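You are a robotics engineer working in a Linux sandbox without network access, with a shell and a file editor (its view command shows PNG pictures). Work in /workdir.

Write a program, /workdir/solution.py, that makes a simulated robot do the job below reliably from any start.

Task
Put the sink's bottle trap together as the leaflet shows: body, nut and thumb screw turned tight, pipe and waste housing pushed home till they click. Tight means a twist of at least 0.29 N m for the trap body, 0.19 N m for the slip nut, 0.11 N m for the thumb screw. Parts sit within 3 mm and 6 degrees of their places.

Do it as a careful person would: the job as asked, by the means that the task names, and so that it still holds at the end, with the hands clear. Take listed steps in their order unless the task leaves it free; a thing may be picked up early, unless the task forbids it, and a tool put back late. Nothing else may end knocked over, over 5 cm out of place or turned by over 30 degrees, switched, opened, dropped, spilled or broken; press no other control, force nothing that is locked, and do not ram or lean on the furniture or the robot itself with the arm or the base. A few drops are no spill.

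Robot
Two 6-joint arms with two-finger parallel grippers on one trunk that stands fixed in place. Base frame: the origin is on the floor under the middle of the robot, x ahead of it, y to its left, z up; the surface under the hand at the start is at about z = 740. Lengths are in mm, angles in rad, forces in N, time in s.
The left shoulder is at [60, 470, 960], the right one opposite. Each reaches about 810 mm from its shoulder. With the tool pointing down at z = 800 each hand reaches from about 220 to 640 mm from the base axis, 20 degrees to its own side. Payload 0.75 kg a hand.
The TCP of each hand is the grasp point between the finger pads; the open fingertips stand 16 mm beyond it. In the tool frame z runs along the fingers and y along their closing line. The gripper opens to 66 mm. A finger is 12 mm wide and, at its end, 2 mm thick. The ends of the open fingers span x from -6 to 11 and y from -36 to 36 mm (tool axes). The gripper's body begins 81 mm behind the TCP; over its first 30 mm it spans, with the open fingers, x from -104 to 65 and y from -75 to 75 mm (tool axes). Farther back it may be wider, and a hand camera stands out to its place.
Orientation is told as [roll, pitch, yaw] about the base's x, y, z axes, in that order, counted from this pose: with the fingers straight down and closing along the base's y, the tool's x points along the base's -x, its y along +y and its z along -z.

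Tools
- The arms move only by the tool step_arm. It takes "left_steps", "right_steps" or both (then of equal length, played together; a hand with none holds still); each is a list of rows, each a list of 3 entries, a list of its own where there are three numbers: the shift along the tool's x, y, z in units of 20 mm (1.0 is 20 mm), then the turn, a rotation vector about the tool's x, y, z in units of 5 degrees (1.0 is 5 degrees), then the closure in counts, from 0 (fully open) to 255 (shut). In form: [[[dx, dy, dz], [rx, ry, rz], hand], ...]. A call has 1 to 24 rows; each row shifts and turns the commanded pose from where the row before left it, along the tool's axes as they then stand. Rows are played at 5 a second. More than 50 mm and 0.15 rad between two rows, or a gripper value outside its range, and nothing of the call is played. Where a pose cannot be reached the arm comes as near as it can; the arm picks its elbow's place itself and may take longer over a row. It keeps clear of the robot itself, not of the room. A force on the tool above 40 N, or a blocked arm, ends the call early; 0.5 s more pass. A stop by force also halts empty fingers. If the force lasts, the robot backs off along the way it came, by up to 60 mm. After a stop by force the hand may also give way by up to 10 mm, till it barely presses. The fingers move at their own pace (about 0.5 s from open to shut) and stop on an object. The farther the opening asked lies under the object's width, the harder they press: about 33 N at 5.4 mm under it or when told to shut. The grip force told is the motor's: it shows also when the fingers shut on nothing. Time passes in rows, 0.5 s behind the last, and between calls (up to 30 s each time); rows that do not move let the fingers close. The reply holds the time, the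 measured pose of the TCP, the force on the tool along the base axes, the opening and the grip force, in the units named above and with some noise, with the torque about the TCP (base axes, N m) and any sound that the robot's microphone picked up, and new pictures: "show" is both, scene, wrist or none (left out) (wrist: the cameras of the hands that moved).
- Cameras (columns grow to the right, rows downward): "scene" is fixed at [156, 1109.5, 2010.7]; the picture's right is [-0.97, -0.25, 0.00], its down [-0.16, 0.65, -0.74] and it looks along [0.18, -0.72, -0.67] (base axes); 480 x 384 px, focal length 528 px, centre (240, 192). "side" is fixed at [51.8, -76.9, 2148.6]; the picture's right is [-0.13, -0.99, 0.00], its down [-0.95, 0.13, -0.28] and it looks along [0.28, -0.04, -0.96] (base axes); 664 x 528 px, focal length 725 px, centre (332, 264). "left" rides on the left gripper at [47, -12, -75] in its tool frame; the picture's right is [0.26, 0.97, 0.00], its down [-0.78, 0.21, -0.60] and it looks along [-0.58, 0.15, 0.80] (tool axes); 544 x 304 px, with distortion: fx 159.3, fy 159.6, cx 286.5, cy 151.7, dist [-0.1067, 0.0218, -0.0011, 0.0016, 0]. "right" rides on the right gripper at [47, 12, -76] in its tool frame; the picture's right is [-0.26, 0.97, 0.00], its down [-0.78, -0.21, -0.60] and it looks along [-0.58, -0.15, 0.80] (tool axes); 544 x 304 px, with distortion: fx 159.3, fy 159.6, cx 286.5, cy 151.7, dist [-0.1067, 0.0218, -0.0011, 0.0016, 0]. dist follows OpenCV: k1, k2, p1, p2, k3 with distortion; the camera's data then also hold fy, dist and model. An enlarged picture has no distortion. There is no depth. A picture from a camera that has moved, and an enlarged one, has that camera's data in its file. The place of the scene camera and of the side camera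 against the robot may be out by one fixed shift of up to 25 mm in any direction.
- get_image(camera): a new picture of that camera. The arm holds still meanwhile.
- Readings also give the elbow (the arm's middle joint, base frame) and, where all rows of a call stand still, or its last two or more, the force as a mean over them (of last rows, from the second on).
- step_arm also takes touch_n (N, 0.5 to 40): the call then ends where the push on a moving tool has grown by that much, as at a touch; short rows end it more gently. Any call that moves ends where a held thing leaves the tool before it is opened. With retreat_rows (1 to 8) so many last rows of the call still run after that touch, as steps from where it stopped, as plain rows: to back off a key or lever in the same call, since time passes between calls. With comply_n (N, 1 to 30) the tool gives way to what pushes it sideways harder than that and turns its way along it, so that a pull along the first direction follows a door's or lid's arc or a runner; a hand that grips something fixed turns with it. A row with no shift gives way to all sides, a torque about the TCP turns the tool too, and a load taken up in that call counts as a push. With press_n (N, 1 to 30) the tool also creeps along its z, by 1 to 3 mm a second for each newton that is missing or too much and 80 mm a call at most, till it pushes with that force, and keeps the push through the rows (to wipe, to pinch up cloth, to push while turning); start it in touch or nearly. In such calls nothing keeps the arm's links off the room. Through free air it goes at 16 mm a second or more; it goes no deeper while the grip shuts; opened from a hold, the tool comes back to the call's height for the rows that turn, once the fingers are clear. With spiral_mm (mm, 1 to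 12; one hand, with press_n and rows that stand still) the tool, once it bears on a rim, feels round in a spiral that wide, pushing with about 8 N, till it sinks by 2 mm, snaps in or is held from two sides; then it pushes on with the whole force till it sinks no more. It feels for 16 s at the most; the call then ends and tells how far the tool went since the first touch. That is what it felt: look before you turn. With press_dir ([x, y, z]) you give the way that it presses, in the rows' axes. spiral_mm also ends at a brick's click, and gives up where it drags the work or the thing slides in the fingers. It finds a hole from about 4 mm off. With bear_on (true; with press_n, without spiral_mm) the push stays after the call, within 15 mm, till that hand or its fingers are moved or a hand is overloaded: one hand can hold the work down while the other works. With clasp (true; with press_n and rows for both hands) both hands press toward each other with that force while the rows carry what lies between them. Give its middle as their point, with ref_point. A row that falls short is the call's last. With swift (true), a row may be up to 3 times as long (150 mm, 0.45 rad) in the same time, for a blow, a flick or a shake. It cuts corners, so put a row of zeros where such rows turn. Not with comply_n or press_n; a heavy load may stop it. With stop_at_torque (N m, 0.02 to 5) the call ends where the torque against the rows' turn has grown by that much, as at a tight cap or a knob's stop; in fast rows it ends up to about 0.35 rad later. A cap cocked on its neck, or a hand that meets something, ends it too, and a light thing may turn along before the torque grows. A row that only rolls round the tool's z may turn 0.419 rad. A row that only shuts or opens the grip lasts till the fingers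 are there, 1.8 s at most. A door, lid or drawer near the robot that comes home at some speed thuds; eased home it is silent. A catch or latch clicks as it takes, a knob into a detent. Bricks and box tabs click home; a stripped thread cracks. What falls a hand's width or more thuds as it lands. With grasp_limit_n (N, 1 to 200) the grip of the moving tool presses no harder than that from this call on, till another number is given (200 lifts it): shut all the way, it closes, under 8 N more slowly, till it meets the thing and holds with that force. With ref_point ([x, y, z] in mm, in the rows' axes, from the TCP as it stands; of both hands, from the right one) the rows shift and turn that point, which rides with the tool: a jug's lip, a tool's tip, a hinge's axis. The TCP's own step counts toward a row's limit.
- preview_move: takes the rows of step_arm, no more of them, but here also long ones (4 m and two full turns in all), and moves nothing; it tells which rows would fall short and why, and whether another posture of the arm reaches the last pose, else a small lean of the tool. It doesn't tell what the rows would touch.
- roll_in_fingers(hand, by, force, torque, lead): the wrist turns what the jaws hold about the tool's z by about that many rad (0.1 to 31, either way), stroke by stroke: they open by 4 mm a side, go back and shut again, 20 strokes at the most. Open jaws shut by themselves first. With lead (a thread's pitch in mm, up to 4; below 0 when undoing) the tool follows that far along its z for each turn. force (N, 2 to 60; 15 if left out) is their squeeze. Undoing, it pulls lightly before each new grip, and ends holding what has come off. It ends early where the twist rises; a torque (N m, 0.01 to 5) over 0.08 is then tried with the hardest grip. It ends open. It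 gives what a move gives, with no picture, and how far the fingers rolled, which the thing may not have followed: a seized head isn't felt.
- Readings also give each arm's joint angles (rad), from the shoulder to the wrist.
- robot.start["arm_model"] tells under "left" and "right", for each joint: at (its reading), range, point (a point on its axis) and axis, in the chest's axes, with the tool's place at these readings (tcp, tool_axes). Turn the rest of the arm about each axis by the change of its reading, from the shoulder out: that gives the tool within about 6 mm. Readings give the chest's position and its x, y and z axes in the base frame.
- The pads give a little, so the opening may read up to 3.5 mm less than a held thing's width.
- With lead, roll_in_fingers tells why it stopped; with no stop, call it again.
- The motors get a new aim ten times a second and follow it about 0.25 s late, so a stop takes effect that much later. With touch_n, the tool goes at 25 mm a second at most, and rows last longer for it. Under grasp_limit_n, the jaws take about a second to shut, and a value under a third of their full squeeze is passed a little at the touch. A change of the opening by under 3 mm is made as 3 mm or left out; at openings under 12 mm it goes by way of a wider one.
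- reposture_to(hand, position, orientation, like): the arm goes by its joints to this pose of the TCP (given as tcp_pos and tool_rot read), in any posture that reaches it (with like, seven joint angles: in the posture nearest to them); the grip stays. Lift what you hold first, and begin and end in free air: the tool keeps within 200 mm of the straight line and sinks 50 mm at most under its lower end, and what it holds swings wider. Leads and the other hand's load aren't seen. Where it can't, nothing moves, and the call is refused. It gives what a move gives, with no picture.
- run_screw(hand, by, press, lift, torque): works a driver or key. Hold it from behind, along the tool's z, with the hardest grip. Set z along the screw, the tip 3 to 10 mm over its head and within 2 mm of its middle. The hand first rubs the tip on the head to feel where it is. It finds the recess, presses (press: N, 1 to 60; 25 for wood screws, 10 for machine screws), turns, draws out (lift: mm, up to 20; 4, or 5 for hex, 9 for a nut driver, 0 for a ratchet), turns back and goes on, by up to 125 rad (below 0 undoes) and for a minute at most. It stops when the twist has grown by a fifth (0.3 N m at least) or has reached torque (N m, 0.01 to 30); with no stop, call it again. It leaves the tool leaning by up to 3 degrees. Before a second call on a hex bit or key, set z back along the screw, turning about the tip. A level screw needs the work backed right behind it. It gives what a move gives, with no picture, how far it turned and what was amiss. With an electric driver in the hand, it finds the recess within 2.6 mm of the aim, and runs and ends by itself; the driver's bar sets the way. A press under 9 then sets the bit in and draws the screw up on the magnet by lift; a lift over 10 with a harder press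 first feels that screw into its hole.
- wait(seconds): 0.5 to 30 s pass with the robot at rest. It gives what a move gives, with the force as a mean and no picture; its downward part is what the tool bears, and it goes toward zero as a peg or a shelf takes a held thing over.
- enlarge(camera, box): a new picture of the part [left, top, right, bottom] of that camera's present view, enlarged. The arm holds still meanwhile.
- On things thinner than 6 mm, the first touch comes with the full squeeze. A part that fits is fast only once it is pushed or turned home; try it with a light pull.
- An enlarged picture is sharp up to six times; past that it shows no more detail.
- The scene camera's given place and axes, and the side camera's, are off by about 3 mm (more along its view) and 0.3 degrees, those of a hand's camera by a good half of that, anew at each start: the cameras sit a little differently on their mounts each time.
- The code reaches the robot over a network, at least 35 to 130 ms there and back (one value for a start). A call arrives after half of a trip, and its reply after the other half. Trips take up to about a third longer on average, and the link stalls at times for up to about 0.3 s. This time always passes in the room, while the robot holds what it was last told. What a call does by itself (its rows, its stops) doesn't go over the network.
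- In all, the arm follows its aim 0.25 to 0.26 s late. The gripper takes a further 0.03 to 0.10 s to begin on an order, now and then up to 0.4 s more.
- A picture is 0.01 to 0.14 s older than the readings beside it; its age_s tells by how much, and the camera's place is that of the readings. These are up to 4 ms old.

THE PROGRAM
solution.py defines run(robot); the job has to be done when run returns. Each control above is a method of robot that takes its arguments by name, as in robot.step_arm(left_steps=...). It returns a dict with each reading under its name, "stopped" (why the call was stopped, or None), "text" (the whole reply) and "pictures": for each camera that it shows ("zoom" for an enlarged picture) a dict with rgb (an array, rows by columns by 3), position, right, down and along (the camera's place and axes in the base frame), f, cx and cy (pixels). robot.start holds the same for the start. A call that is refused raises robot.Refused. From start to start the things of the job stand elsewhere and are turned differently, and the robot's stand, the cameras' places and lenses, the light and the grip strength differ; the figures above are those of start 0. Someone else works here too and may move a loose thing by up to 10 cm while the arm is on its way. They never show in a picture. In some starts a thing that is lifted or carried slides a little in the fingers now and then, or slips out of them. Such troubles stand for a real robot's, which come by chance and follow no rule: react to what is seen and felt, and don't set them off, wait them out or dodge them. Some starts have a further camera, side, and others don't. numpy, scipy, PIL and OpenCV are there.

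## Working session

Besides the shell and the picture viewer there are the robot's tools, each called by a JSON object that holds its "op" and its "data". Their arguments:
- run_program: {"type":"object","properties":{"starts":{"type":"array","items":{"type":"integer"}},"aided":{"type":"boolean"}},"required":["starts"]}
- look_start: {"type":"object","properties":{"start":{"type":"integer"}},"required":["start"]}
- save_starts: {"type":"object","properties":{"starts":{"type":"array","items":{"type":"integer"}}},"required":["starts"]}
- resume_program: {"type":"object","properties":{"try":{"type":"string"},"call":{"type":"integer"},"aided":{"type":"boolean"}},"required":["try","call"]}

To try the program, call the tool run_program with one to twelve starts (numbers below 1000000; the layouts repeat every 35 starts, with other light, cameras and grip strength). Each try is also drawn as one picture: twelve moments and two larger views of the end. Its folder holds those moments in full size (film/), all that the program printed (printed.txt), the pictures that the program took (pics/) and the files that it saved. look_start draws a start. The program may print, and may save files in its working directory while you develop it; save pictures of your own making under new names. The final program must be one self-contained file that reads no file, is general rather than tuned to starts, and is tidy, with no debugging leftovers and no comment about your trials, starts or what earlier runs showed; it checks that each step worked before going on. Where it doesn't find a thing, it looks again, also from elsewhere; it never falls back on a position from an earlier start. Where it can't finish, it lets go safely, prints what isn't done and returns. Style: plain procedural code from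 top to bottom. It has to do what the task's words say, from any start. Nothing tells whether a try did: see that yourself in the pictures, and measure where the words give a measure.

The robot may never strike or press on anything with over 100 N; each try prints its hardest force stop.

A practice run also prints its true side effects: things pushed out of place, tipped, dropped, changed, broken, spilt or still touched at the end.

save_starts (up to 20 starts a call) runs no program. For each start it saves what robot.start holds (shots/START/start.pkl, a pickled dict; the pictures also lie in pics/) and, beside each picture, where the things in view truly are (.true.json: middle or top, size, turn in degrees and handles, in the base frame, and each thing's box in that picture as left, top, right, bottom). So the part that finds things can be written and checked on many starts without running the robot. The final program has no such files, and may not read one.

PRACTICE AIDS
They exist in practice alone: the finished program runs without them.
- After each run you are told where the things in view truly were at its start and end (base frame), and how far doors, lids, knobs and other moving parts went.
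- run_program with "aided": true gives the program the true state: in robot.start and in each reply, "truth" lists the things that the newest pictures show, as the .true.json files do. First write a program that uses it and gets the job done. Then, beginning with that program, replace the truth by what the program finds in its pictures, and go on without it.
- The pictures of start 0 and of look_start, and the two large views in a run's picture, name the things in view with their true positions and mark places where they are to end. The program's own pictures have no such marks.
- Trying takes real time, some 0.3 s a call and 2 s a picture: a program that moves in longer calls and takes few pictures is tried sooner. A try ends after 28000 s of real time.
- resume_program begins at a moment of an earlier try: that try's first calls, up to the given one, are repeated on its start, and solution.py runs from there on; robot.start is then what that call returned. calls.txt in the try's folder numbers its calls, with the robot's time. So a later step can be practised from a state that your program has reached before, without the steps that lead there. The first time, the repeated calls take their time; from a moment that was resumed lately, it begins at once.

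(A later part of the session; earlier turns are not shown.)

```bash
cd /workdir; cat src/5_looking.py src/6_handling.py src/7_steps.py
```

```text
# ---------------------------------------------------------------- looking

# Views of a part: the turn of the line of sight from the arm's bearing, its tilt and the hand's roll.
VIEWS_ROUND = ((0, .3, 0), (.6, .7, 1.3), (-.6, .7, -1.3), (0, .1, -2.5), (1.3, .9, 0), (-1.3, .9, 0), (PI, .3, 2.3))
NUDGED = [5, 5, 1, .02, .02, .1]
SLID = [2, 1, 3, .04, .12, .08]
PINCHED = [2, 2, 3, .15, .15, .1]


def viewing_pose(hand, target, distance, yaw, tilt, spin, inward=.15):
    """The tool pose from which its camera sees the target past the fingers, looking along yaw and tilt."""
    camera = camera_mount(hand)[:3, 3]
    sight = unit(Z - inward * unit(camera * [1, 1, 0]))
    turn = pointing(yaw, tilt, spin) @ rot(unit(np.cross(sight, Z)) * angle(sight, Z))
    return frame(turn, target - turn @ (camera + distance * sight))


def nearer_hand(place):
    return "left" if place[1] > 0 else "right"


def overview(hand, place):
    """A picture from high above of about 450 by 230 mm of the table round a place."""
    target = np.r_[place[:2], BOARD_TOP]
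    for tilt in np.arange(0, 1, .1):
        yaw = bearing(hand, target)
        joints = joints_for(hand, viewing_pose(hand, target, 400, yaw, tilt, yaw + .26 * SIDE[hand], .06))
        if joints is not None and clearance(hand, joints, spare=["arm"]) > 30:
            travel(hand, joints)
            return snapshot(hand, [170, 0, 404, 131])
    raise Trouble("a part of the table cannot be seen from above")


def face(hand, target, wish, distance=180):
    """Brings the hand's camera to the free place nearest to the wished view of a point."""
    offsets = sorted(itertools.product(range(-4, 5), range(-3, 5), range(-3, 4), range(4)), key=norm)
    for offset in offsets:
        turn, tilt, spin, farther = np.r_[wish, distance] + np.multiply(offset, [.3, .15, .5, 25])
        joints = joints_for(hand, viewing_pose(hand, target, farther, bearing(hand, target) + turn, tilt, spin))
        if joints is not None and clearance(hand, joints, spare=["arm"]) > 28:
            return travel(hand, joints)
    raise Trouble("a part cannot be looked at closely")


def picture_of(hand, place, radius):
    return snapshot(hand, box_around(hand, place + radius * np.vstack([np.eye(3), -np.eye(3)])))


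def picture_with(hand, names, margin=10):
    points = np.vstack([apply(pose_of(state.things[name]), state.things[name].shape.hull) for name in names])
    return snapshot(hand, box_around(hand, np.vstack([points + margin * way for way in (X, -X, Y, -Y)])))


def loosen(name, spread):
    """Starts a new belief about a thing that may have been moved by about this much."""
    thing = state.things[name]
    state.things[name] = new_thing(name, own_pose(thing), spread, thing.hand)


def fits(sighting):
    return sighting.support > .62 and sighting.share > .2 and sighting.surprise < 30


def sight(view, name, spread=None, guesses=()):
    """Tells whether the picture shows the thing where it is believed, or within spread of that or of a guess.
    Keeps what it shows."""
    thing = state.things[name]
    others = [other for other in state.things.values() if other is not thing]
    sighting = match(view, thing, others)
    for pose in [own_pose(thing), *guesses] if spread is not None else ():
        moved = new_thing(name, pose, spread, thing.hand)
        second = match(view, moved, others)
        if fits(second) and (not fits(sighting) or second.support > sighting.support + .03):
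            thing, sighting = moved, second
    if fits(sighting):
        state.things[name] = thing
        add_sighting(thing, sighting)
    return fits(sighting)


def askew(pose, lean, offset):
    """The pose shifted by offset and tipped by lean toward each of eight sides."""
    return [pose @ frame(rot(lean * np.cross(Z, way)), offset * way) for way in map(heading, np.arange(8) * PI / 4)]


def set_level(thing):
    """A part found standing on the board or the table stands level there, which tells the arms' tilt."""
    pose = own_pose(thing)
    for level in [BOARD_TOP + PEG_HEIGHT] if thing.name in state.on_pegs else [BOARD_TOP, TABLE_TOP]:
        if angle(pose[:3, 2], Z) < .05 and abs(pose[2, 3] - level) < (15 if thing.name in state.on_pegs else 4):
            upright = frame(rot(np.cross(pose[:3, 2], Z)) @ pose[:3, :3], np.r_[pose[:2, 3], level])
            thing.guess, thing.pivot = upright, apply(upright, thing.shape.middle)
            thing.twist, thing.spread = pose_gap(thing.shape, pose, upright), np.array([30, 30, .5, .01, .01, .2])
            adjust()


def identify(hand, place, names, views=2):
    """Looks closely at a place from several sides and keeps whichever of these parts lies there."""
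    face(hand, place, VIEWS_ROUND[0], 150 + max(state.shapes[name].size for name in names))
    view = picture_of(hand, place, 35 + max(state.shapes[name].size for name in names))
    spots = [place + 25 * heading(k * PI / 2) for k in range(4)] if views > 2 else [place]
    for leans in (RESTS, dict.fromkeys(names, range(0, 181, 15))):
        found = [c for c in candidates(view, {name: leans[name] for name in names}, spots)
                 if c.merit > .2 and c.sighting.support > .67 and (views > 2 or is_vacant(c))]
        if found:
            break
    else:
        return False
    best = max(found, key=lambda c: c.merit * c.sighting.support ** 6)
    thing = state.things[best.name] = new_thing(best.name, best.pose, [30, 30, 30, .3, .3, .3])
    add_sighting(thing, best.sighting)
    for wish in VIEWS_ROUND[1:] if len(state.things) % 2 else VIEWS_ROUND[2:0:-1] + VIEWS_ROUND[3:]:
        face(hand, middle_of(thing), wish)
        sight(picture_with(hand, [best.name], 25 if views > 2 else 10), best.name)
        if len(thing.sightings) >= views:
            break
    if len(thing.sightings) < 2:
        state.sighted.pop()
        del state.things[best.name]
        adjust()
        return False
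    set_level(thing)
    return True


def is_vacant(candidate):
    """Whether a part could rest at the candidate's pose, in front of the leaflet and not inside another."""
    lowest = apply(candidate.pose, state.shapes[candidate.name].hull)[:, 2].min()
    x, y, _ = candidate.place
    return (TABLE_TOP - 12 < lowest < BOARD_TOP + 20 and (x < state.leaflet_x + 20 or y < state.leaflet_y)
            and all(norm((middle_of(thing) - candidate.place)[:2]) > 25 for thing in state.things.values()
                    if thing.name in RESTS))


def pick_out(views, names, rests, close_views=2):
    """Goes to the likeliest places in these pictures, best first, till all these parts are identified."""
    wanted = {name: RESTS[name][:rests] for name in names if name not in state.things}
    found = [c for view in views for c in candidates(view, wanted)]
    tried = []
    for c in sorted(found, key=lambda c: -c.merit):
        missing = [name for name in names if name not in state.things]
        if (c.name in missing and c.merit > .08 and len(tried) < 3 + len(wanted) and (close_views > 2 or is_vacant(c))
                and all(norm((c.place - place)[:2]) > 20 for place in tried)):
            tried.append(c.place)
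            identify(c.sighting.hand if close_views > 2 else nearer_hand(c.place), c.place, missing, close_views)
    return all(name in state.things for name in names)


def sweep(hand, offset=0):
    """Overviews of this hand's half of the table."""
    near, far = (40, 300) if hand == "left" else (-170, -430)
    return [overview(hand, np.array(place) + offset) for place in ((330, far), (490, far), (490, near), (330, near))]


def search(names, rests=None, close_views=2, hands=HANDS):
    """Sweeps the table from changing places till these parts are found."""
    for offset in ((-50, 60), (60, -70), (0, 130)):
        if all(name in state.things for name in names):
            return
        pick_out([view for hand in hands for view in sweep(hand, offset)], names, rests, close_views)
    missing = [name for name in names if name not in state.things]
    if missing:
        raise Trouble("cannot find the " + " and the ".join(missing))


def find_again(name):
    """Looks for a part that is not where it was believed: first round that place, then everywhere."""
    state.on_pegs.discard(name)
    if name in state.things:
        place = middle_of(state.things.pop(name))
        if pick_out([overview(nearer_hand(place), place + 60 * way * X) for way in (-1, 1)], [name], None):
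            return
    search([name])


def locate_board():
    """Places the board, its pegs and its block by the rings on the pegs."""
    known = np.array([FIXTURES[name + " peg"] for name in RINGS])
    seen = np.array([middle_of(state.things[name])[:2] for name in RINGS])
    pairs = sorted(itertools.combinations(range(3), 2), key=lambda p: -norm(known[p[0]] - known[p[1]]))
    for i, j in pairs:
        along = (seen[i] - seen[j]) / (known[i] - known[j])[1]
        if abs(norm(along) - 1) < .03 and abs(along[0]) < .1:
            break
    turn = rot(Z * np.arctan2(-along[0], along[1]))
    state.board = frame(turn, np.r_[seen[i] - turn[:2, :2] @ known[i], BOARD_TOP])
    state.leaflet_x, state.leaflet_y = state.board[:2, 3] + [190, -80]
    for name, place in FIXTURES.items():
        state.things[name] = new_thing(name, state.board @ shift([*place, 0]), [5, 5, 1, .005, .005, .03])


def survey():
    """Learns each arm's errors on a coloured ring, then finds the board and all the other parts."""
    views = {}
    for hand in HANDS:
        park(hand)
    for hand, ring in (("left", "washer"), ("right", "gasket")):
        views[hand] = sweep(hand)
        state.wood[hand] = wood_tint(views[hand])
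        pick_out(views[hand], [ring], 1, len(VIEWS_ROUND))
        search([ring], 1, len(VIEWS_ROUND), [hand])
    state.leaflet_x, state.leaflet_y = middle_of(state.things["gasket"])[:2] + [250, 50]
    pick_out(views["left"] + views["right"], list(RESTS), 1)
    search(list(RESTS))
    far_hand = OTHER[state.things["bowl"].sightings[0].hand]
    for wish in VIEWS_ROUND[:2]:
        face(far_hand, middle_of(state.things["bowl"]), wish)
        sight(picture_with(far_hand, ["bowl"], 20), "bowl")
    locate_board()


# ---------------------------------------------------------------- steering

HOVER = 65.0


def push_on(hand, way=-Z):
    return -np.dot(state.reply[hand + "_force"], way)


def approach_way(tool):
    """As near straight down as the fingers can go without moving along their closing line."""
    return unit(tool[2, 1] * tool[:3, 1] - Z)


def come_over(hand, goal, height=HOVER):
    """Brings the tool over a pose and some way down, which takes up the joints' slack, and sets it straight."""
    way = approach_way(goal)
    joints = joints_for(hand, shift(-height * way) @ goal)
    if joints is None:
        raise Trouble(f"the {hand} arm cannot reach its place")
    travel(hand, joints)
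    slide(hand, 22 * way)
    straighten(hand, goal)


def straighten(hand, goal):
    for _ in range(2):
        tool, way = tool_pose(hand), approach_way(goal)
        miss, turn = goal[:3, 3] - tool[:3, 3], rotvec(goal @ inv(tool))
        aside = miss - (miss @ way) * way
        if norm(turn) > .009 or norm(aside) > 3:
            aim = state.aim[hand]
            play(hand, [twisted(aim, np.r_[aside + 3 * way, turn] * part, aim[:3, 3]) for part in (.4, .7, 1)])


def steer(hand, tip, target, way=-Z, bear=5, narrow=12):
    """Brings a point of the tool to a target in short steps. Tells whether it got there before something
    pushed back by `bear` N.

    The elbow follows small corrections only the way it is already sliding. For one the other way it is swung
    through its slack and back, which is left out on the last `narrow` mm."""
    wrist = apply(tool_pose(hand), -LINKS[5]) + target - apply(tool_pose(hand), tip) - 12 * way
    flow = np.sign((wrist - SHOULDER[hand]) @ way)
    pushes, swings = [], 0
    for _ in range(70):
        miss = target - apply(tool_pose(hand), tip)
        if miss @ way < .6:
            return True
        _, axes, places = chain(hand, state.joints[hand])
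        downstream = flow * unit(np.cross(way, axes[1]))
        ahead = miss @ downstream
        across = miss - (miss @ way) * way - ahead * downstream
        if miss @ way > narrow and (swings == 0 or ahead < -.7 and swings < 5):
            swing = flow * .022 * np.cross(axes[2], places[4] - places[2])
            correction = (ahead - 1) * downstream + .8 * across
            moves = [swing, swing + correction, swing + correction, swing / 2 + correction + way / 2, correction + way]
            swings += 1
        else:
            step = np.clip(.35 * miss @ way, min(2, miss @ way), 8)
            moves = [step * way + np.clip(.6 * (ahead - .5), 0, .35 * step) * downstream + .7 * across]
        pushes.append(push_on(hand, way))
        if not play(hand, [shift(move) @ state.aim[hand] for move in moves]) or push_on(hand, way) > np.clip(np.median(pushes), 2, 5) + bear:
            return False
    return False


def creep(hand, tip, target, stride=4.0):
    """Shifts the aim, a little at a time, till a point of the tool has come as far as the target."""
    way = unit(target - apply(tool_pose(hand), tip))
    for _ in range(20):
        miss = target - apply(tool_pose(hand), tip)
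        if miss @ way < .6:
            return
        slide(hand, .8 * (miss - (miss @ way) * way) + np.clip(miss @ way, 1, stride) * way, 20)


def press(hand, force, rows=8):
    """Pushes along the tool with this force, then eases off."""
    play(hand, [state.aim[hand]] * rows, press_n=force)
    play(hand, [state.aim[hand]] * 4, press_n=1)


def wind(hand, turns):
    """Turns the joints' aims by these small angles."""
    joints = state.joints[hand]
    play(hand, [twisted(state.aim[hand], jacobian(hand, joints) @ turns, read_pose(hand, joints)[:3, 3])])


def take_weight(hand, way=Z):
    """Winds the joints through their slack till the shoulder starts to lift. A plain lift would swing the tool."""
    start = state.joints[hand]
    rates = np.linalg.solve(jacobian(hand, start), np.r_[way, 0, 0, 0])
    turns = np.clip(2000 * rates, -1, 1) * [0, 0, .011, 0, .004, 0]
    for _ in range(12):
        turns[1] = -np.clip(.003 * (push_on(hand) + 3), .005, .02)
        wind(hand, turns)
        turns *= 0
        if state.joints[hand][1] < start[1] - .0015:
            return


def back_off(hand, distance=HOVER, narrow=14):
    """Draws the tool back the way it came, with care over the first `narrow` mm."""
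    tip, way = apply(tool_pose(hand), FINGERTIPS), -approach_way(tool_pose(hand))
    take_weight(hand, way)
    creep(hand, FINGERTIPS, tip + narrow * way, 5)
    slide(hand, (distance - narrow) * way, 12)


# ---------------------------------------------------------------- grips

FINGERTIPS = np.array([2.5, -.7, 16.3])
# Where a part is held: piece, height on its axis, width there, how far the fingertips reach past that,
# and for a grip on a ring's wall that wall's radius.
HOLDS = {"bowl": [(0, 38.5, 48.6, 4, 0), (0, 28.5, 58, 8, 0)],
         "seal": [(0, 0, 3.5, 0, 26.75), (0, 0, 3.5, 0, -26.75), (0, 1.5, 57, 6, 0)],
         "body": [(0, 71, 46.2, 7, 0), (0, 8, 57, 9, 0), (1, 44, 32.2, 7, 0)],
         "washer": [(0, 4, 41, 1, 0)],
         "nut": [(0, 10, 55, 8, 0)],
         "pipe": [(0, 78.5, 32, 6, 0), (0, 45, 32, 9, 0), (0, 20, 32, 9, 0)],
         "housing": [(0, 31.5, 57, 9, 0)],
         "gasket": [(0, 0, 6.5, 0, 25.25), (0, 0, 6.5, 0, -25.25), (0, 2, 57, 6, 0)],
         "strainer": [(0, 10.3, 58, 4, 0)],
         "screw": [(0, 31, 24, 7, 0)]}
RUBBER = ("seal", "gasket")


def grips(name, pitches):
    """Ways to hold a part, the fingers pitched by these angles from its axis."""
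    thing, found = state.things[name], []
    pose = pose_of(thing)
    for rank, (piece, height, width, bite, wall) in enumerate(state.holds[name]):
        place = thing.shape.pieces[piece][1] @ shift(Z * height)
        up, pad = (pose @ place)[2], FINGERTIPS - bite * Z
        for spin, pitch in itertools.product(np.arctan2(up[1], up[0]) + np.arange(24) * PI / 12, pitches):
            grip = place @ frame(pointing(spin, pitch)) @ shift(wall * Y)
            if wall:  # A leaning ring is taken at its high side, the fingers leaning half as much.
                if (pose @ grip)[2, 3] - up[3] < abs(wall) * norm(up[:2]) - 1.2:
                    continue
                grip = grip @ frame(rot(X * (pose @ grip)[2, 1] / 2))
            grip = grip @ shift(-pad)
            tool = pose @ grip
            tilt, slant = angle(tool[:3, 2], -Z), abs(tool[2, 1])
            if tilt < 1.1 and slant < .51:
                found.append(Record(pose=grip, pad=pad, width=width, opening=min(OPEN, width + (10 if wall else 18)),
                                    wall=wall, cost=.3 * rank + tilt ** 2 + 2 * slant + .4 * pitch ** 2))
    return found


def room_for(hand, tool, opening, *names):
    """How easily the tool can come down to this pose at a part: a cost, or None if it cannot."""
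    path = [joints_for(hand, shift(-height * approach_way(tool)) @ tool) for height in (0, HOVER / 2, HOVER + 5)]
    if any(joints is None or joints[4] < .45 or joints[2] < .45 or abs(joints[5]) > 2.9 for joints in path):
        return None
    room = min(clearance(hand, joints, opening, [*names, names[0] + " peg", "arm"], True) for joints in path)
    return 2 / room + .03 * path[0][5] ** 2 + .1 / path[0][4] if room > 2.5 else None


def on_peg(name):
    pose = pose_of(state.things[name])
    return name in RINGS and angle(pose[:3, 2], Z) < .15 and 5 < pose[2, 3] - BOARD_TOP < 16


def usable_grips(hand, name, pitches):
    """The grips that this hand can take on the part as it lies, the easiest first."""
    thing, usable = state.things[name], []
    for grip in grips(name, pitches):
        tool = pose_of(thing) @ grip.pose
        # A peg fills its ring, and has ribs along the board's diagonals.
        if on_peg(name) and np.abs(tool[:3, 1] @ state.board[:3, :2]).max() < .96:
            continue
        if name in RUBBER and on_peg(name) == bool(grip.wall):
            continue
        fingers = apply(tool, np.vstack(finger_points(grip.width + 2) + finger_points(grip.opening)))
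        ground = np.where((np.abs(apply(inv(state.board), fingers)[:, :2]) < BOARD_HALF + 4).all(1), BOARD_TOP, TABLE_TOP)
        if (fingers[:, 2] - ground).min() > (-2 if grip.wall else 1.5) and (grip.wall or distance_to(thing, fingers).min() > 0):
            cost = room_for(hand, tool, grip.opening, name)
            if cost is not None:
                grip.cost += cost
                usable.append(grip)
    return sorted(usable, key=lambda grip: grip.cost)


def set_fingers(hand, opening, force=200):
    state.opening[hand] = opening
    play(hand, [state.aim[hand]] * 3, grasp_limit_n=force)


class Lost(Trouble):
    """A part is not where it was believed to be."""

    def __init__(self, name):
        super().__init__(f"the {name} is not where it was")
        self.name = name


def check(hand, name, spread, guesses=()):
    """Looks at a thing from where the hand is, and raises Lost if it is not within spread of its place."""
    if not any(sight(picture_with(hand, [name], margin), name, spread, guesses) for margin in (10, 25)):
        raise Lost(name)


def grasp(hand, name, grip):
    """Brings the fingers round a part, with two looks on the way, and shuts them gently."""
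    state.opening[hand] = grip.opening
    come_over(hand, pose_of(state.things[name]) @ grip.pose)
    for short in (22, -1.2 if grip.wall else 0):
        check(hand, name, NUDGED)
        goal = pose_of(state.things[name]) @ grip.pose
        steer(hand, grip.pad, apply(goal, grip.pad) - short * approach_way(goal), approach_way(goal), 2.5 if short < 0 else 5)
    if norm(apply(goal, grip.pad) - apply(tool_pose(hand), grip.pad)) > 5:
        back_off(hand)
        raise Trouble(f"the fingers did not get round the {name}")
    if not grip.wall:
        set_fingers(hand, grip.width - 7, 3)
    state.grip = grip


def pick(hand, name, grip):
    grasp(hand, name, grip)
    set_fingers(hand, max(grip.width - 12, 0))
    spread = PINCHED if grip.wall else SLID
    state.things[name] = new_thing(name, inv(tool_pose(hand)) @ pose_of(state.things[name]), spread, hand)
    state.on_pegs.discard(name)
    back_off(hand)
    check(hand, name, spread)


def unseat(hand, name, grip):
    """Sets a rubber ring half off its peg, where its wall can be reached. Held from outside it would squash."""
    grasp(hand, name, grip)
    tool, seat = tool_pose(hand), pose_of(state.things[name])
    way = unit(np.cross(tool[:3, 1], Z))
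    way *= np.sign(way @ (SHOULDER[hand] - tool[:3, 3]))
    set_fingers(hand, grip.width - 7.5, 9)
    take_weight(hand)
    creep(hand, FINGERTIPS, apply(tool, FINGERTIPS) + 2 * Z)
    play(hand, [shift(lift * Z + aside * way) @ state.aim[hand] for lift, aside in ((5, 2), (8, 8), (9, 15))])
    set_fingers(hand, OPEN)
    back_off(hand)
    state.on_pegs.discard(name)
    state.things[name] = new_thing(name, shift(4 * way) @ seat, NUDGED)
    check(hand, name, [5, 5, 2, .08, .08, .1], askew(shift(-2 * Z) @ seat, .3, 8))


def let_go(hand):
    thing = held_by(hand)
    pose = pose_of(thing)
    if push_on(hand) > 5:
        play(hand, [state.aim[hand]] * 3, press_n=1)
    set_fingers(hand, state.grip.opening)
    state.things[thing.name] = new_thing(thing.name, pose, [2, 2, 2, .04, .04, .05])


def put_down(hand, name, pose):
    come_over(hand, pose @ inv(own_pose(state.things[name])))
    check(hand, name, SLID)
    held = own_pose(state.things[name])
    goal = pose @ inv(held)
    straighten(hand, goal)
    steer(hand, held[:3, 3], pose[:3, 3] - Z, bear=3)
    let_go(hand)
    back_off(hand)
    state.things[name] = new_thing(name, pose, [3, 3, 1, .03, .03, .1])
    check(hand, name, NUDGED)


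def free_spots(name, cost):
    """Places on the board with room for this part and the fingers round it, the cheapest first."""
    grid = [(x, y, 0) for x in np.arange(-130, 131, 10) for y in np.arange(-330, 331, 15)]
    spots = apply(state.board, grid)
    room = np.min([distance_to(thing, spots + Z * height) for thing in state.things.values() if thing.name != name
                   for height in (12, 30)], 0) - state.shapes[name].size
    costs = [cost(spot) + 2 * max(0, 25 - gap) if gap > 6 else np.inf for spot, gap in zip(spots, room)]
    chosen = []
    for index in np.argsort(costs):
        if np.isfinite(costs[index]) and len(chosen) < 6 and all(norm(spots[index] - spot) > 35 for spot in chosen):
            chosen.append(spots[index])
    return chosen


def move_part(hand, name, pitches, goals):
    """Takes a part to one of these poses, turned about the vertical as suits the arm. Tells whether there is a way."""
    for grip in usable_grips(hand, name, pitches)[:12]:
        for goal in goals:
            middle = apply(goal, state.shapes[name].middle)
            poses = [twisted(goal, np.r_[0, 0, 0, Z * yaw], middle) for yaw in np.arange(18) * PI / 9]
            costs = [room_for(hand, pose @ grip.pose, grip.opening, name) or np.inf for pose in poses]
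            if min(costs) < np.inf:
                pick(hand, name, grip)
                put_down(hand, name, poses[np.argmin(costs)])
                return True
    return False


# ---------------------------------------------------------------- putting the trap together

AXIAL = [0.0]
SLANTED = np.radians([0, 15, -15, 30, -30, 45, -45, 55, -55, 65, -65])
ANY_WAY = np.radians(range(-165, 181, 15))


def stack_pose():
    """The upright pose of the bowl with all that is on it so far."""
    pose = pose_of(state.things["bowl"])
    return frame(rot(np.cross(pose[:3, 2], Z)) @ pose[:3, :3], pose[:3, 3])


def bring_over(hand, name, roll=0.0, offset=np.eye(4)):
    """Holds the part over the stack, on its axis but for the offset, with the wrist's roll near this value."""
    top = state.shapes["bowl"].height
    held = own_pose(state.things[name])
    options = []
    for yaw in np.arange(24) * PI / 12:
        place = stack_pose() @ frame(rot(Z * yaw), Z * (top - 8)) @ offset
        cost = room_for(hand, place @ inv(held), state.grip.opening, "bowl")
        if cost is not None:
            options.append((cost + abs(joints_for(hand, place @ inv(held))[5] - roll), place))
    if not options:
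        raise Trouble(f"the {name} cannot be brought over the trap")
    place = min(options, key=lambda option: option[0])[1]
    come_over(hand, place @ inv(held))
    view = picture_with(hand, [name, "bowl"])
    place = shift(-stack_pose()[:3, 3]) @ place
    for thing, spread in ((name, SLID), ("bowl", NUDGED)):
        sight(view, thing, spread)
    straighten(hand, shift(stack_pose()[:3, 3]) @ place @ inv(own_pose(state.things[name])))


def lower(hand, name, height, bear=4):
    """Steers the held part's foot down the stack's axis toward this height. Gives the height it got to."""
    foot = own_pose(state.things[name])[:3, 3]
    stack = pose_of(state.things["bowl"])
    steer(hand, foot, apply(stack, Z * height), bear=bear)
    return apply(inv(stack) @ tool_pose(hand), foot)[2]


def seat_of(hand, name, height):
    """Looks at a part left on the stack, from above and from the side: its pose in the bowl's frame."""
    for side in (False, True):
        if side:
            face(hand, middle_of(state.things[name]), (1.0, 1.05, 0), 190)
        view = picture_with(hand, [name, "bowl"])
        sight(view, "bowl", NUDGED)
        seat = stack_pose() @ shift(Z * height)
        guesses = [seat] + askew(seat @ shift(4 * Z), .18, 1) if name in RINGS and not side else []
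        if not sight(view, name, [3, 3, 3, .06, .06, .2], guesses):
            raise Lost(name)
    return inv(stack_pose()) @ pose_of(state.things[name])


def reach_over(hand, height, yaws, opening, *names):
    """Brings the empty fingertips down the stack's axis to a height, at the easiest of these yaws."""
    tools = [frame(pointing(yaw), apply(stack_pose(), Z * height)) @ shift(-FINGERTIPS) for yaw in yaws]
    state.opening[hand] = opening
    come_over(hand, min(tools, key=lambda tool: room_for(hand, tool, opening, *names, "bowl") or np.inf))
    check(hand, "bowl", NUDGED)
    steer(hand, FINGERTIPS, apply(stack_pose(), Z * height))


def press_down(hand, name, opening):
    """Presses a ring home with both fingertips: on its high side, unless that is still up at the rim."""
    lean, seat = pose_of(state.things[name])[:3, 2], inv(stack_pose()) @ pose_of(state.things[name])
    yaw = np.arctan2(lean[1], lean[0]) + (0 if angle(lean, Z) > .15 else PI / 2)
    reach_over(hand, seat[2, 3] + state.shapes[name].height + 1, [yaw, yaw + PI], opening, name)
    press(hand, 25, 5)
    set_fingers(hand, OPEN)
    back_off(hand)


def add_to_stack(name, seat):
    upright = frame(rot(Z * np.arctan2(seat[1, 0], seat[0, 0])), Z * seat[2, 3])
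    pieces = [(profile, upright @ pose) for profile, pose in state.things.pop(name).shape.pieces]
    state.shapes["bowl"] = make_shape(state.shapes["bowl"].pieces + pieces)
    loosen("bowl", [1, 1, .5, .005, .005, .05])
```

```bash
cd /workdir; cat src/3a_vision.py src/3b_finding.py
```

```text
# ---------------------------------------------------------------- pictures

def picture_pose(picture):
    return frame(rot(rotvec(np.c_[picture["right"], picture["down"], picture["along"]])), picture["position"])


def snapshot(hand, box):
    """An enlarged picture of a hand camera, with the arms' joints at that moment."""
    picture = state.robot.enlarge(camera=hand, box=[int(v) for v in box])["pictures"]["zoom"]
    state.joints[hand] = joints_near(hand, state.joints[hand], picture_pose(picture) @ inv(state.mount[hand]), .03)
    return Record(hand=hand, joints=dict(state.joints), widths=dict(state.width), rgb=np.asarray(picture["rgb"]),
                  f=picture["f"], centre=np.array([picture["cx"], picture["cy"]]), maps={})


def box_around(hand, points):
    """The part of a hand camera's picture that holds these points of the room."""
    lens = state.lens[hand]
    seen = apply(inv(tool_pose(hand) @ camera_mount(hand)), points)
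    flat = np.clip(seen[:, :2] / np.maximum(seen[:, 2:], 10), -2, 2)
    r2 = (flat ** 2).sum(1, keepdims=True)
    pixels = lens["f"] * flat * (1 + lens["dist"][0] * r2 + lens["dist"][1] * r2 ** 2) + [lens["cx"], lens["cy"]]
    size = np.array(np.shape(lens["rgb"])[1::-1])
    span = size * np.clip((np.ptp(pixels, axis=0) / size).max(), 1 / 6, 1)
    corner = np.clip((pixels.min(0) + pixels.max(0) - span) / 2, 0, size - span)
    return np.r_[corner, corner + span]


def project(view, points):
    return view.f * points[..., :2] / points[..., 2:] + view.centre


def edge_normals(view, points, ways):
    along = unit(project(view, points + .1 * ways) - project(view, points))
    return np.c_[along[:, 1], -along[:, 0]]


def pixel_effect(view, points, normals, about):
    """How far each point's image moves along its normal for a twist of the thing."""
    push = view.f / points[:, 2:] * np.c_[normals, -(normals * points[:, :2]).sum(1) / points[:, 2]]
    return np.c_[push, np.cross(points - about, push)]


def in_picture(view, points):
    pixels = project(view, points)
    return ((pixels > 2) & (pixels < np.array(view.rgb.shape[1::-1]) - 3)).all(1) & (points[:, 2] > 10)


def in_glare(view, points):
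    """Which points fall where sunlight has burnt the picture out."""
    if "glare" not in view.maps:
        view.maps["glare"] = cv2.erode(view.rgb.min(2), np.ones((7, 7))) > 238
    columns, rows = np.round(project(view, points)).astype(int).T
    return view.maps["glare"][rows, columns]


def unhidden(view, points, others=()):
    """Which points (camera frame) are not behind a finger, the other arm or another thing."""
    to_camera = inv(tool_pose(view.hand, view.joints[view.hand]) @ camera_mount(view.hand))
    free = np.ones(len(points), bool)
    for hand in HANDS:
        for corners in finger_points(view.widths[hand]):
            planes = ConvexHull(apply(to_camera @ tool_pose(hand, view.joints[hand]), corners)).equations
            slope = points @ planes[:, :3].T + 1e-9
            cut = (1.2 - planes[:, 3]) / slope
            free &= np.where(slope < 0, cut, 0).max(1) > np.where(slope > 0, cut, 1).min(1)
    centres, radii = arm_balls(OTHER[view.hand], view.joints[OTHER[view.hand]], 0)
    centres, ways = apply(to_camera, centres[radii > 10]), unit(points)
    along = np.clip(ways @ centres.T, 0, norm(points, axis=1, keepdims=True))
    free &= (norm(along[..., None] * ways[:, None] - centres, axis=2) > radii[radii > 10]).all(1)
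    for other in others:
        pose = expected_view(other, view)[0]
        middle = apply(pose, other.shape.middle)
        if len(points) and norm(np.cross(ways, middle), axis=1).min() < other.shape.size:
            hits = ray_hits(other.shape, apply(inv(pose), points), -ways @ pose[:3, :3])
            free &= ~((hits > 1) & (hits < norm(points, axis=1, keepdims=True))).any(1)
    return free


PAD = 200


def edge_maps(view, scale):
    """The picture's edges at a smaller scale, one padded map for each of twelve directions."""
    if scale not in view.maps:
        small = cv2.resize(view.rgb, None, fx=scale, fy=scale, interpolation=cv2.INTER_AREA)
        small = cv2.GaussianBlur(small.astype(np.float32), (0, 0), .6)
        gx, gy = cv2.Scharr(small, -1, 1, 0) / 32, cv2.Scharr(small, -1, 0, 1) / 32
        a, b = (gx * gx - gy * gy).sum(2), (2 * gx * gy).sum(2)
        strength = np.hypot(a, b) / (.35 + small.mean(2) / 150) ** 2
        strength, way = strength / (strength + 36), np.arctan2(b, a)
        maps = [strength * (np.maximum(np.cos(way - k * PI / 6), 0) ** 4 - .15) for k in range(12)]
        view.maps[scale] = np.array([np.pad(cv2.GaussianBlur(m, (0, 0), 1), PAD) for m in maps], np.float32)
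    return view.maps[scale]


def shift_scores(view, scale, points, ways, weights, radius):
    """How well an outline matches the picture's edges at each shift up to radius (scaled pixels)."""
    maps = edge_maps(view, scale)
    windows = np.lib.stride_tricks.sliding_window_view(maps, (2 * radius + 1,) * 2, axis=(1, 2))
    normals = edge_normals(view, points, ways)
    way = np.round(np.arctan2(normals[:, 1], normals[:, 0]) * 12 / PI).astype(int) % 12
    corner = np.round((project(view, points) + .5) * scale - .5).astype(int) + PAD - radius
    corner = np.clip(corner, 0, np.array(windows.shape[2:0:-1]) - 1)
    return np.tensordot(weights.astype(np.float32), windows[way, corner[:, 1], corner[:, 0]], 1) / weights.sum()


def clear_outline(view, shape, pose, gap, others):
    points, ways, weights = outline(shape, pose, gap)
    keep = in_picture(view, points) & unhidden(view, points, others)
    keep[keep] = ~in_glare(view, points[keep])
    return points[keep], ways[keep], weights[keep], weights[keep].sum() / weights.sum()


def rough_fit(view, shape, pose, cov, others):
    """Searches the poses that the belief allows for the one whose outline matches best."""
    middle = apply(pose, shape.middle)
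    points, ways, weights, _ = clear_outline(view, shape, pose, 2.5, others)
    if len(points) < 12:
        return pose
    scale = min(1.0, round(1.4 * middle[2] / view.f, 2))
    effect = scale * np.array([pixel_effect(view, points, np.tile(n, (len(points), 1)), middle) for n in np.eye(2)])
    slide = effect.mean(1)
    slide_cov = slide @ cov @ slide.T + .01 * np.eye(2)
    per_slide = cov @ slide.T @ np.linalg.inv(slide_cov)
    rest = np.linalg.cholesky(cov - per_slide @ slide @ cov + 1e-10 * np.eye(6))
    across = scale * pixel_effect(view, points, edge_normals(view, points, ways), middle)
    _, sizes, modes = np.linalg.svd(across @ rest / np.sqrt(len(points)), full_matrices=False)
    radius = int(np.clip(3 * np.sqrt(slide_cov.diagonal().max()), 1, 70))
    slides = np.stack(np.meshgrid(*[np.arange(-radius, radius + 1)] * 2), -1)
    penalty = ((slides @ np.linalg.inv(slide_cov)) * slides).sum(2)
    counts = [min(int(2.2 * size + .3), most) for size, most in zip(sizes, (5, 2, 1))]
    best = (-np.inf, pose)
    for amounts in itertools.product(*[np.arange(-n, n + 1) * 2.6 / (n + .5) for n in counts]):
        twist = rest @ (amounts @ modes[:3])
        move = twisted(np.eye(4), twist, middle)
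        scores = shift_scores(view, scale, apply(move, points), ways @ move[:3, :3].T, weights, radius)
        scores = scores - .004 * (penalty + np.dot(amounts, amounts))
        if scores.max() > best[0]:
            best = (scores.max(), twisted(pose, twist + per_slide @ slides.reshape(-1, 2)[scores.argmax()], middle))
    return best[1]


def edges_across(image, pixels, normals, span):
    """The four strongest edges on a line across each outline point: offsets and strengths."""
    steps = np.arange(-span - 1.5, span + 1.6, .5)
    colours = 0
    for aside in (-1.5, 0, 1.5):
        start = pixels + aside * np.c_[-normals[:, 1], normals[:, 0]]
        at = (start[:, None] + steps[:, None] * normals[:, None]).astype(np.float32)
        colours = colours + cv2.remap(image, at[..., 0], at[..., 1], cv2.INTER_CUBIC, borderMode=cv2.BORDER_REPLICATE) / 3
    contrast = norm(colours[:, 2:] - colours[:, :-2], axis=2) / (.35 + colours[:, 1:-1].mean(2) / 150)
    a, b, c = contrast[:, :-2], contrast[:, 1:-1], contrast[:, 2:]
    peaks = np.where((b > a) & (b >= c), b, 0)
    offsets = steps[2:-2] + np.clip(.25 * (a - c) / np.minimum(a - 2 * b + c, -1e-6), -1, 1)
    order = np.argsort(-peaks, 1)[:, :4]
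    return np.take_along_axis(offsets, order, 1), np.take_along_axis(peaks, order, 1)


def match(view, thing, others=()):
    """Fits the thing's outline to a picture. The result's support is the share of it found as edges."""
    shape = thing.shape
    expected, by_arms, by_own = expected_view(thing, view)
    by_arms = by_arms - by_own @ thing.gain
    sight = apply(expected, shape.middle)
    noise = np.diag([.12] * 3 + [.012] * 3) ** 2
    noise[:3, :3] += np.outer(sight, sight) * (.2 / shape.size) ** 2
    cov = by_arms @ state.errors_cov @ by_arms.T + by_own @ thing.cov @ by_own.T + 4 * noise
    belief = np.linalg.inv(cov)
    pose = rough_fit(view, shape, expected, cov, others)
    if norm(pose_gap(shape, pose, expected) * np.repeat([1, shape.size], 3)) > 4:
        pose = rough_fit(view, shape, pose, np.linalg.inv(belief + np.diag([.1] * 3 + [100] * 3)), others)
    image = cv2.GaussianBlur(view.rgb.astype(np.float32), (0, 0), .7)
    zoom = view.f / sight[2]
    result = Record(hand=view.hand, joints=view.joints, support=0, share=0, age=0, pose=pose, surprise=0)
    for slack in (.6 * zoom + .5, .3 * zoom + .6, .15 * zoom + .6, .05 * zoom + .65, .05 * zoom + .65):
        points, ways, weights, result.share = clear_outline(view, shape, pose, 1, others)
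        if len(points) < 30:
            return result
        middle = apply(pose, shape.middle)
        normals = edge_normals(view, points, ways)
        offsets, strengths = edges_across(image, project(view, points), normals, int(3 * slack + 2))
        quality = strengths ** 2 / (strengths ** 2 + 36) * np.sqrt(strengths / (strengths[:, :1] + 1e-6))
        effect = pixel_effect(view, points, normals, middle)
        moved, twist = pose_gap(shape, pose, expected), np.zeros(6)
        for _ in range(8):
            odds = quality * np.exp(-.5 * ((offsets - (effect @ twist)[:, None]) / slack) ** 2)
            odds *= weights[:, None] / (odds.sum(1, keepdims=True) + .15)
            normal, pull = effect.T * odds.sum(1) @ effect / 4, effect.T @ (odds * offsets).sum(1) / 4
            twist = np.linalg.solve(normal + belief, pull - belief @ moved)
        result.pose, pose = pose, twisted(pose, twist, middle)
    result.offset = np.linalg.solve(normal + np.diag([1e-4] * 3 + [1] * 3), pull)
    result.weight = np.linalg.solve(np.eye(6) + normal @ noise, normal)
    by_direction = np.linalg.solve(normals.T * weights @ normals + np.eye(2), normals.T * odds.sum(1) @ normals)
    result.support = min(odds.sum() / weights.sum(), np.linalg.eigvals(by_direction).real.min() + .1)
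    result.surprise = (moved + twist) @ belief @ (moved + twist)
    return result


# ---------------------------------------------------------------- finding parts in a picture

# The leans of its axis (degrees) at which a part comes to rest; the first is how it is laid out.
RESTS = {"bowl": (0, 180, 84), "seal": (0, 18), "body": (91, 0, 180), "washer": (0, 23), "nut": (0, 180, 90),
         "pipe": (87.4, 0, 180), "housing": (0, 180, 72, 90), "gasket": (0, 18), "strainer": (0, 180, 38, 160),
         "screw": (90, 180, 68)}
RINGS = ("seal", "washer", "gasket")
PEG_HEIGHT = 10.0


def resting_poses(shape, lean, level):
    """The part's poses at rest over the origin, in steps of yaw."""
    steps = max(1, int(max(shape.size, 32) * np.sin(lean)))
    for roll in (1.31, -1.31) if steps > 1 and shape.hull[:, 0].max() > 40 else (0,):
        for yaw in np.arange(steps) * 2 * PI / steps:
            turn = rot(Z * yaw) @ rot(Y * lean) @ rot(Z * roll)
            yield frame(turn, np.r_[-(turn @ shape.middle)[:2], level - (shape.hull @ turn[2]).min()])


def from_above(view):
    """The picture redrawn as if its camera looked straight down, at two pixels to the mm."""
    camera = tool_pose(view.hand, view.joints[view.hand]) @ camera_mount(view.hand)
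    above = frame(pointing(0), camera[:3, 3])
    height = camera[2, 3] - BOARD_TOP - 15
    lens = np.array([[view.f, 0, view.centre[0]], [0, view.f, view.centre[1]], [0, 0, 1]])
    warp = np.diag([2 * height, 2 * height, 1]) @ (inv(above) @ camera)[:3, :3] @ np.linalg.inv(lens)
    rows, columns = view.rgb.shape[:2]
    corners = np.array([[0, 0, 1], [columns, 0, 1], [0, rows, 1], [columns, rows, 1]]) @ warp.T
    corners = np.clip(corners[:, :2] / np.maximum(corners[:, 2:], .05), -1000, 1000)
    low = corners.min(0)
    warp = np.array([[1, 0, -low[0]], [0, 1, -low[1]], [0, 0, 1]]) @ warp
    rgb = cv2.warpPerspective(view.rgb, warp, (np.ptp(corners, axis=0) + 9).astype(int).tolist(),
                              borderMode=cv2.BORDER_REPLICATE)
    return Record(rgb=rgb, f=2 * height, centre=-low, maps={}, pose=above, to_view=inv(camera) @ above)


def busy_spots(view, top):
    """Places on the table where edges of many directions meet, as they do on a part."""
    maps = np.maximum(edge_maps(top, .35)[:, PAD:-PAD, PAD:-PAD], 0)
    busy = np.sort([cv2.GaussianBlur(m, (0, 0), 13) for m in maps], axis=0)[:8].mean(0)
    rows, columns = np.nonzero((busy == cv2.dilate(busy, np.ones((25, 25)))) & (busy > .0025))
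    points = np.c_[np.c_[columns, rows] / .35 - top.centre, np.full(len(rows), top.f)] / 2
    seen = apply(top.to_view, points)
    spots = apply(top.pose, points)[in_picture(view, seen) & unhidden(view, seen)]
    return spots[(spots[:, 0] > 170) & (spots[:, 0] < 780) & (np.abs(spots[:, 1]) < 680)]


def tints(rgb):
    """Redness and yellowness of colours, free of their brightness."""
    light = np.log(rgb + 8.0)
    return light[..., :2] - light[..., 1:]


def wood_tint(views):
    """The board's tint in a camera, by which that camera's colour cast is allowed for."""
    tint = tints(np.array([view.rgb[::4, ::4] for view in views])).reshape(-1, 2)
    warmth = tint @ [.5, .85]
    return np.median(tint[warmth > np.percentile(warmth, 90) - .2], 0)


def coloured_like(name, hand, rgb):
    """Which of these pixels have the colour of the part or of paper."""
    red, yellow = np.moveaxis(tints(rgb) - state.wood[hand], -1, 0)
    cool, crimson = -(1.05 * red + 1.75 * yellow), red - .55 * yellow
    light, burnt = np.log(rgb.mean(-1) + 8), rgb.min(-1) > 225
    if name == "seal":
        return (light < np.percentile(light, 65) - .55) & (cool < 1.9) & (crimson < .2)
    if name == "washer":
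        return cool > 1.9
    if name == "gasket":
        return crimson > .17
    if name == "screw":
        return (yellow > .15) & (crimson < -.13)
    if name == "paper":
        return (np.abs(cool - .95) < .3) & (np.abs(crimson) < .07) & ~burnt
    return (cool > .55) & (cool < 2) & (crimson < .17) | burnt


def colour_match(name, view, shape, pose):
    """From 0 to 1: the part's colour inside its outline, none in its bore, and no leaflet round it."""
    middle = apply(pose, shape.middle)
    across = unit(np.cross(middle, X))
    grid = np.linspace(-1.3, 1.3, 27) * shape.size
    points = (middle + grid[:, None, None] * across + grid[:, None] * unit(np.cross(middle, across))).reshape(-1, 3)
    points = points[in_picture(view, points) & unhidden(view, points)]
    inside = np.isfinite(ray_hits(shape, apply(inv(pose), points), unit(points) @ pose[:3, :3])).any(1)
    pixels = np.round(project(view, points)).astype(int)
    sides = ConvexHull(project(view, apply(pose, shape.hull))).equations
    outside = (pixels @ sides[:, :2].T + sides[:, 2]).max(1) > -1
    if inside.sum() < 5 or outside.sum() < 5:
        return 0
    rgb = view.rgb[pixels[:, 1], pixels[:, 0]]
    like = coloured_like(name, view.hand, rgb)
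    bore = ~inside & ~outside
    merit = like[inside].mean() * (1 - .6 * like[bore].sum() / (bore.sum() + 15))
    return merit * (1 - .8 * coloured_like("paper", view.hand, rgb)[outside].mean())


def best_rests(top, name, lean, spot):
    """The few resting poses near a spot whose outlines match the edges best, with their scores."""
    shape = state.shapes[name]
    scale, radius = (.35, 26) if shape.size > 25 else (.6, 40)
    scored = []
    for pose in resting_poses(shape, np.radians(lean), BOARD_TOP + PEG_HEIGHT * (name in state.on_pegs)):
        pose = inv(top.pose) @ shift(spot * [1, 1, 0]) @ pose
        scores = shift_scores(top, scale, *outline(shape, pose, shape.size / 10), radius)
        row, column = np.unravel_index(scores.argmax(), scores.shape)
        scored.append((scores.max(), shift(np.r_[column - radius, row - radius, 0] / (2 * scale)) @ pose))
    return sorted(scored, key=lambda pair: -pair[0])[:3]


def candidates(view, wanted, spots=None):
    """Likely poses in one picture for the wanted parts, {name: leans}, at given spots or anywhere."""
    top = from_above(view)
    spots = busy_spots(view, top) if spots is None else spots
    found = []
    for name, leans in wanted.items():
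        shape = state.shapes[name]
        colour = cv2.blur(coloured_like(name, view.hand, top.rgb[::4, ::4]).astype(np.float32), (35, 35))
        bests = []
        for spot, lean in itertools.product(spots, leans):
            pixel = project(top, apply(inv(top.pose), spot)).astype(int) // 4
            column, row = np.clip(pixel, 0, np.array(colour.shape[::-1]) - 1)
            if colour[row, column] > (.15 if shape.size > 40 else .015):
                bests += [(score * colour_match(name, view, shape, top.to_view @ pose), top.pose @ pose)
                          for score, pose in best_rests(top, name, lean, spot)]
        for score, pose in sorted(bests, key=lambda pair: -pair[0])[:5 + len(leans) // 3]:
            sway = .03 if len(leans) < 5 else .1
            thing = new_thing(name, pose, [3, 3, 6, sway, sway, .12])
            _, by_arms, by_own = expected_view(thing, view)
            thing.gain = np.linalg.solve(by_own, by_arms)
            sighting = match(view, thing) if score > .03 else None
            if sighting and sighting.share > .5:
                seen = top.pose @ inv(top.to_view) @ sighting.pose
                merit = sighting.support ** 2 * colour_match(name, view, shape, sighting.pose) * sighting.share ** .3
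                found.append(Record(name=name, pose=seen, place=apply(seen, shape.middle), merit=merit, sighting=sighting))
    view.maps = {}
    return sorted(found, key=lambda candidate: -candidate.merit)
```

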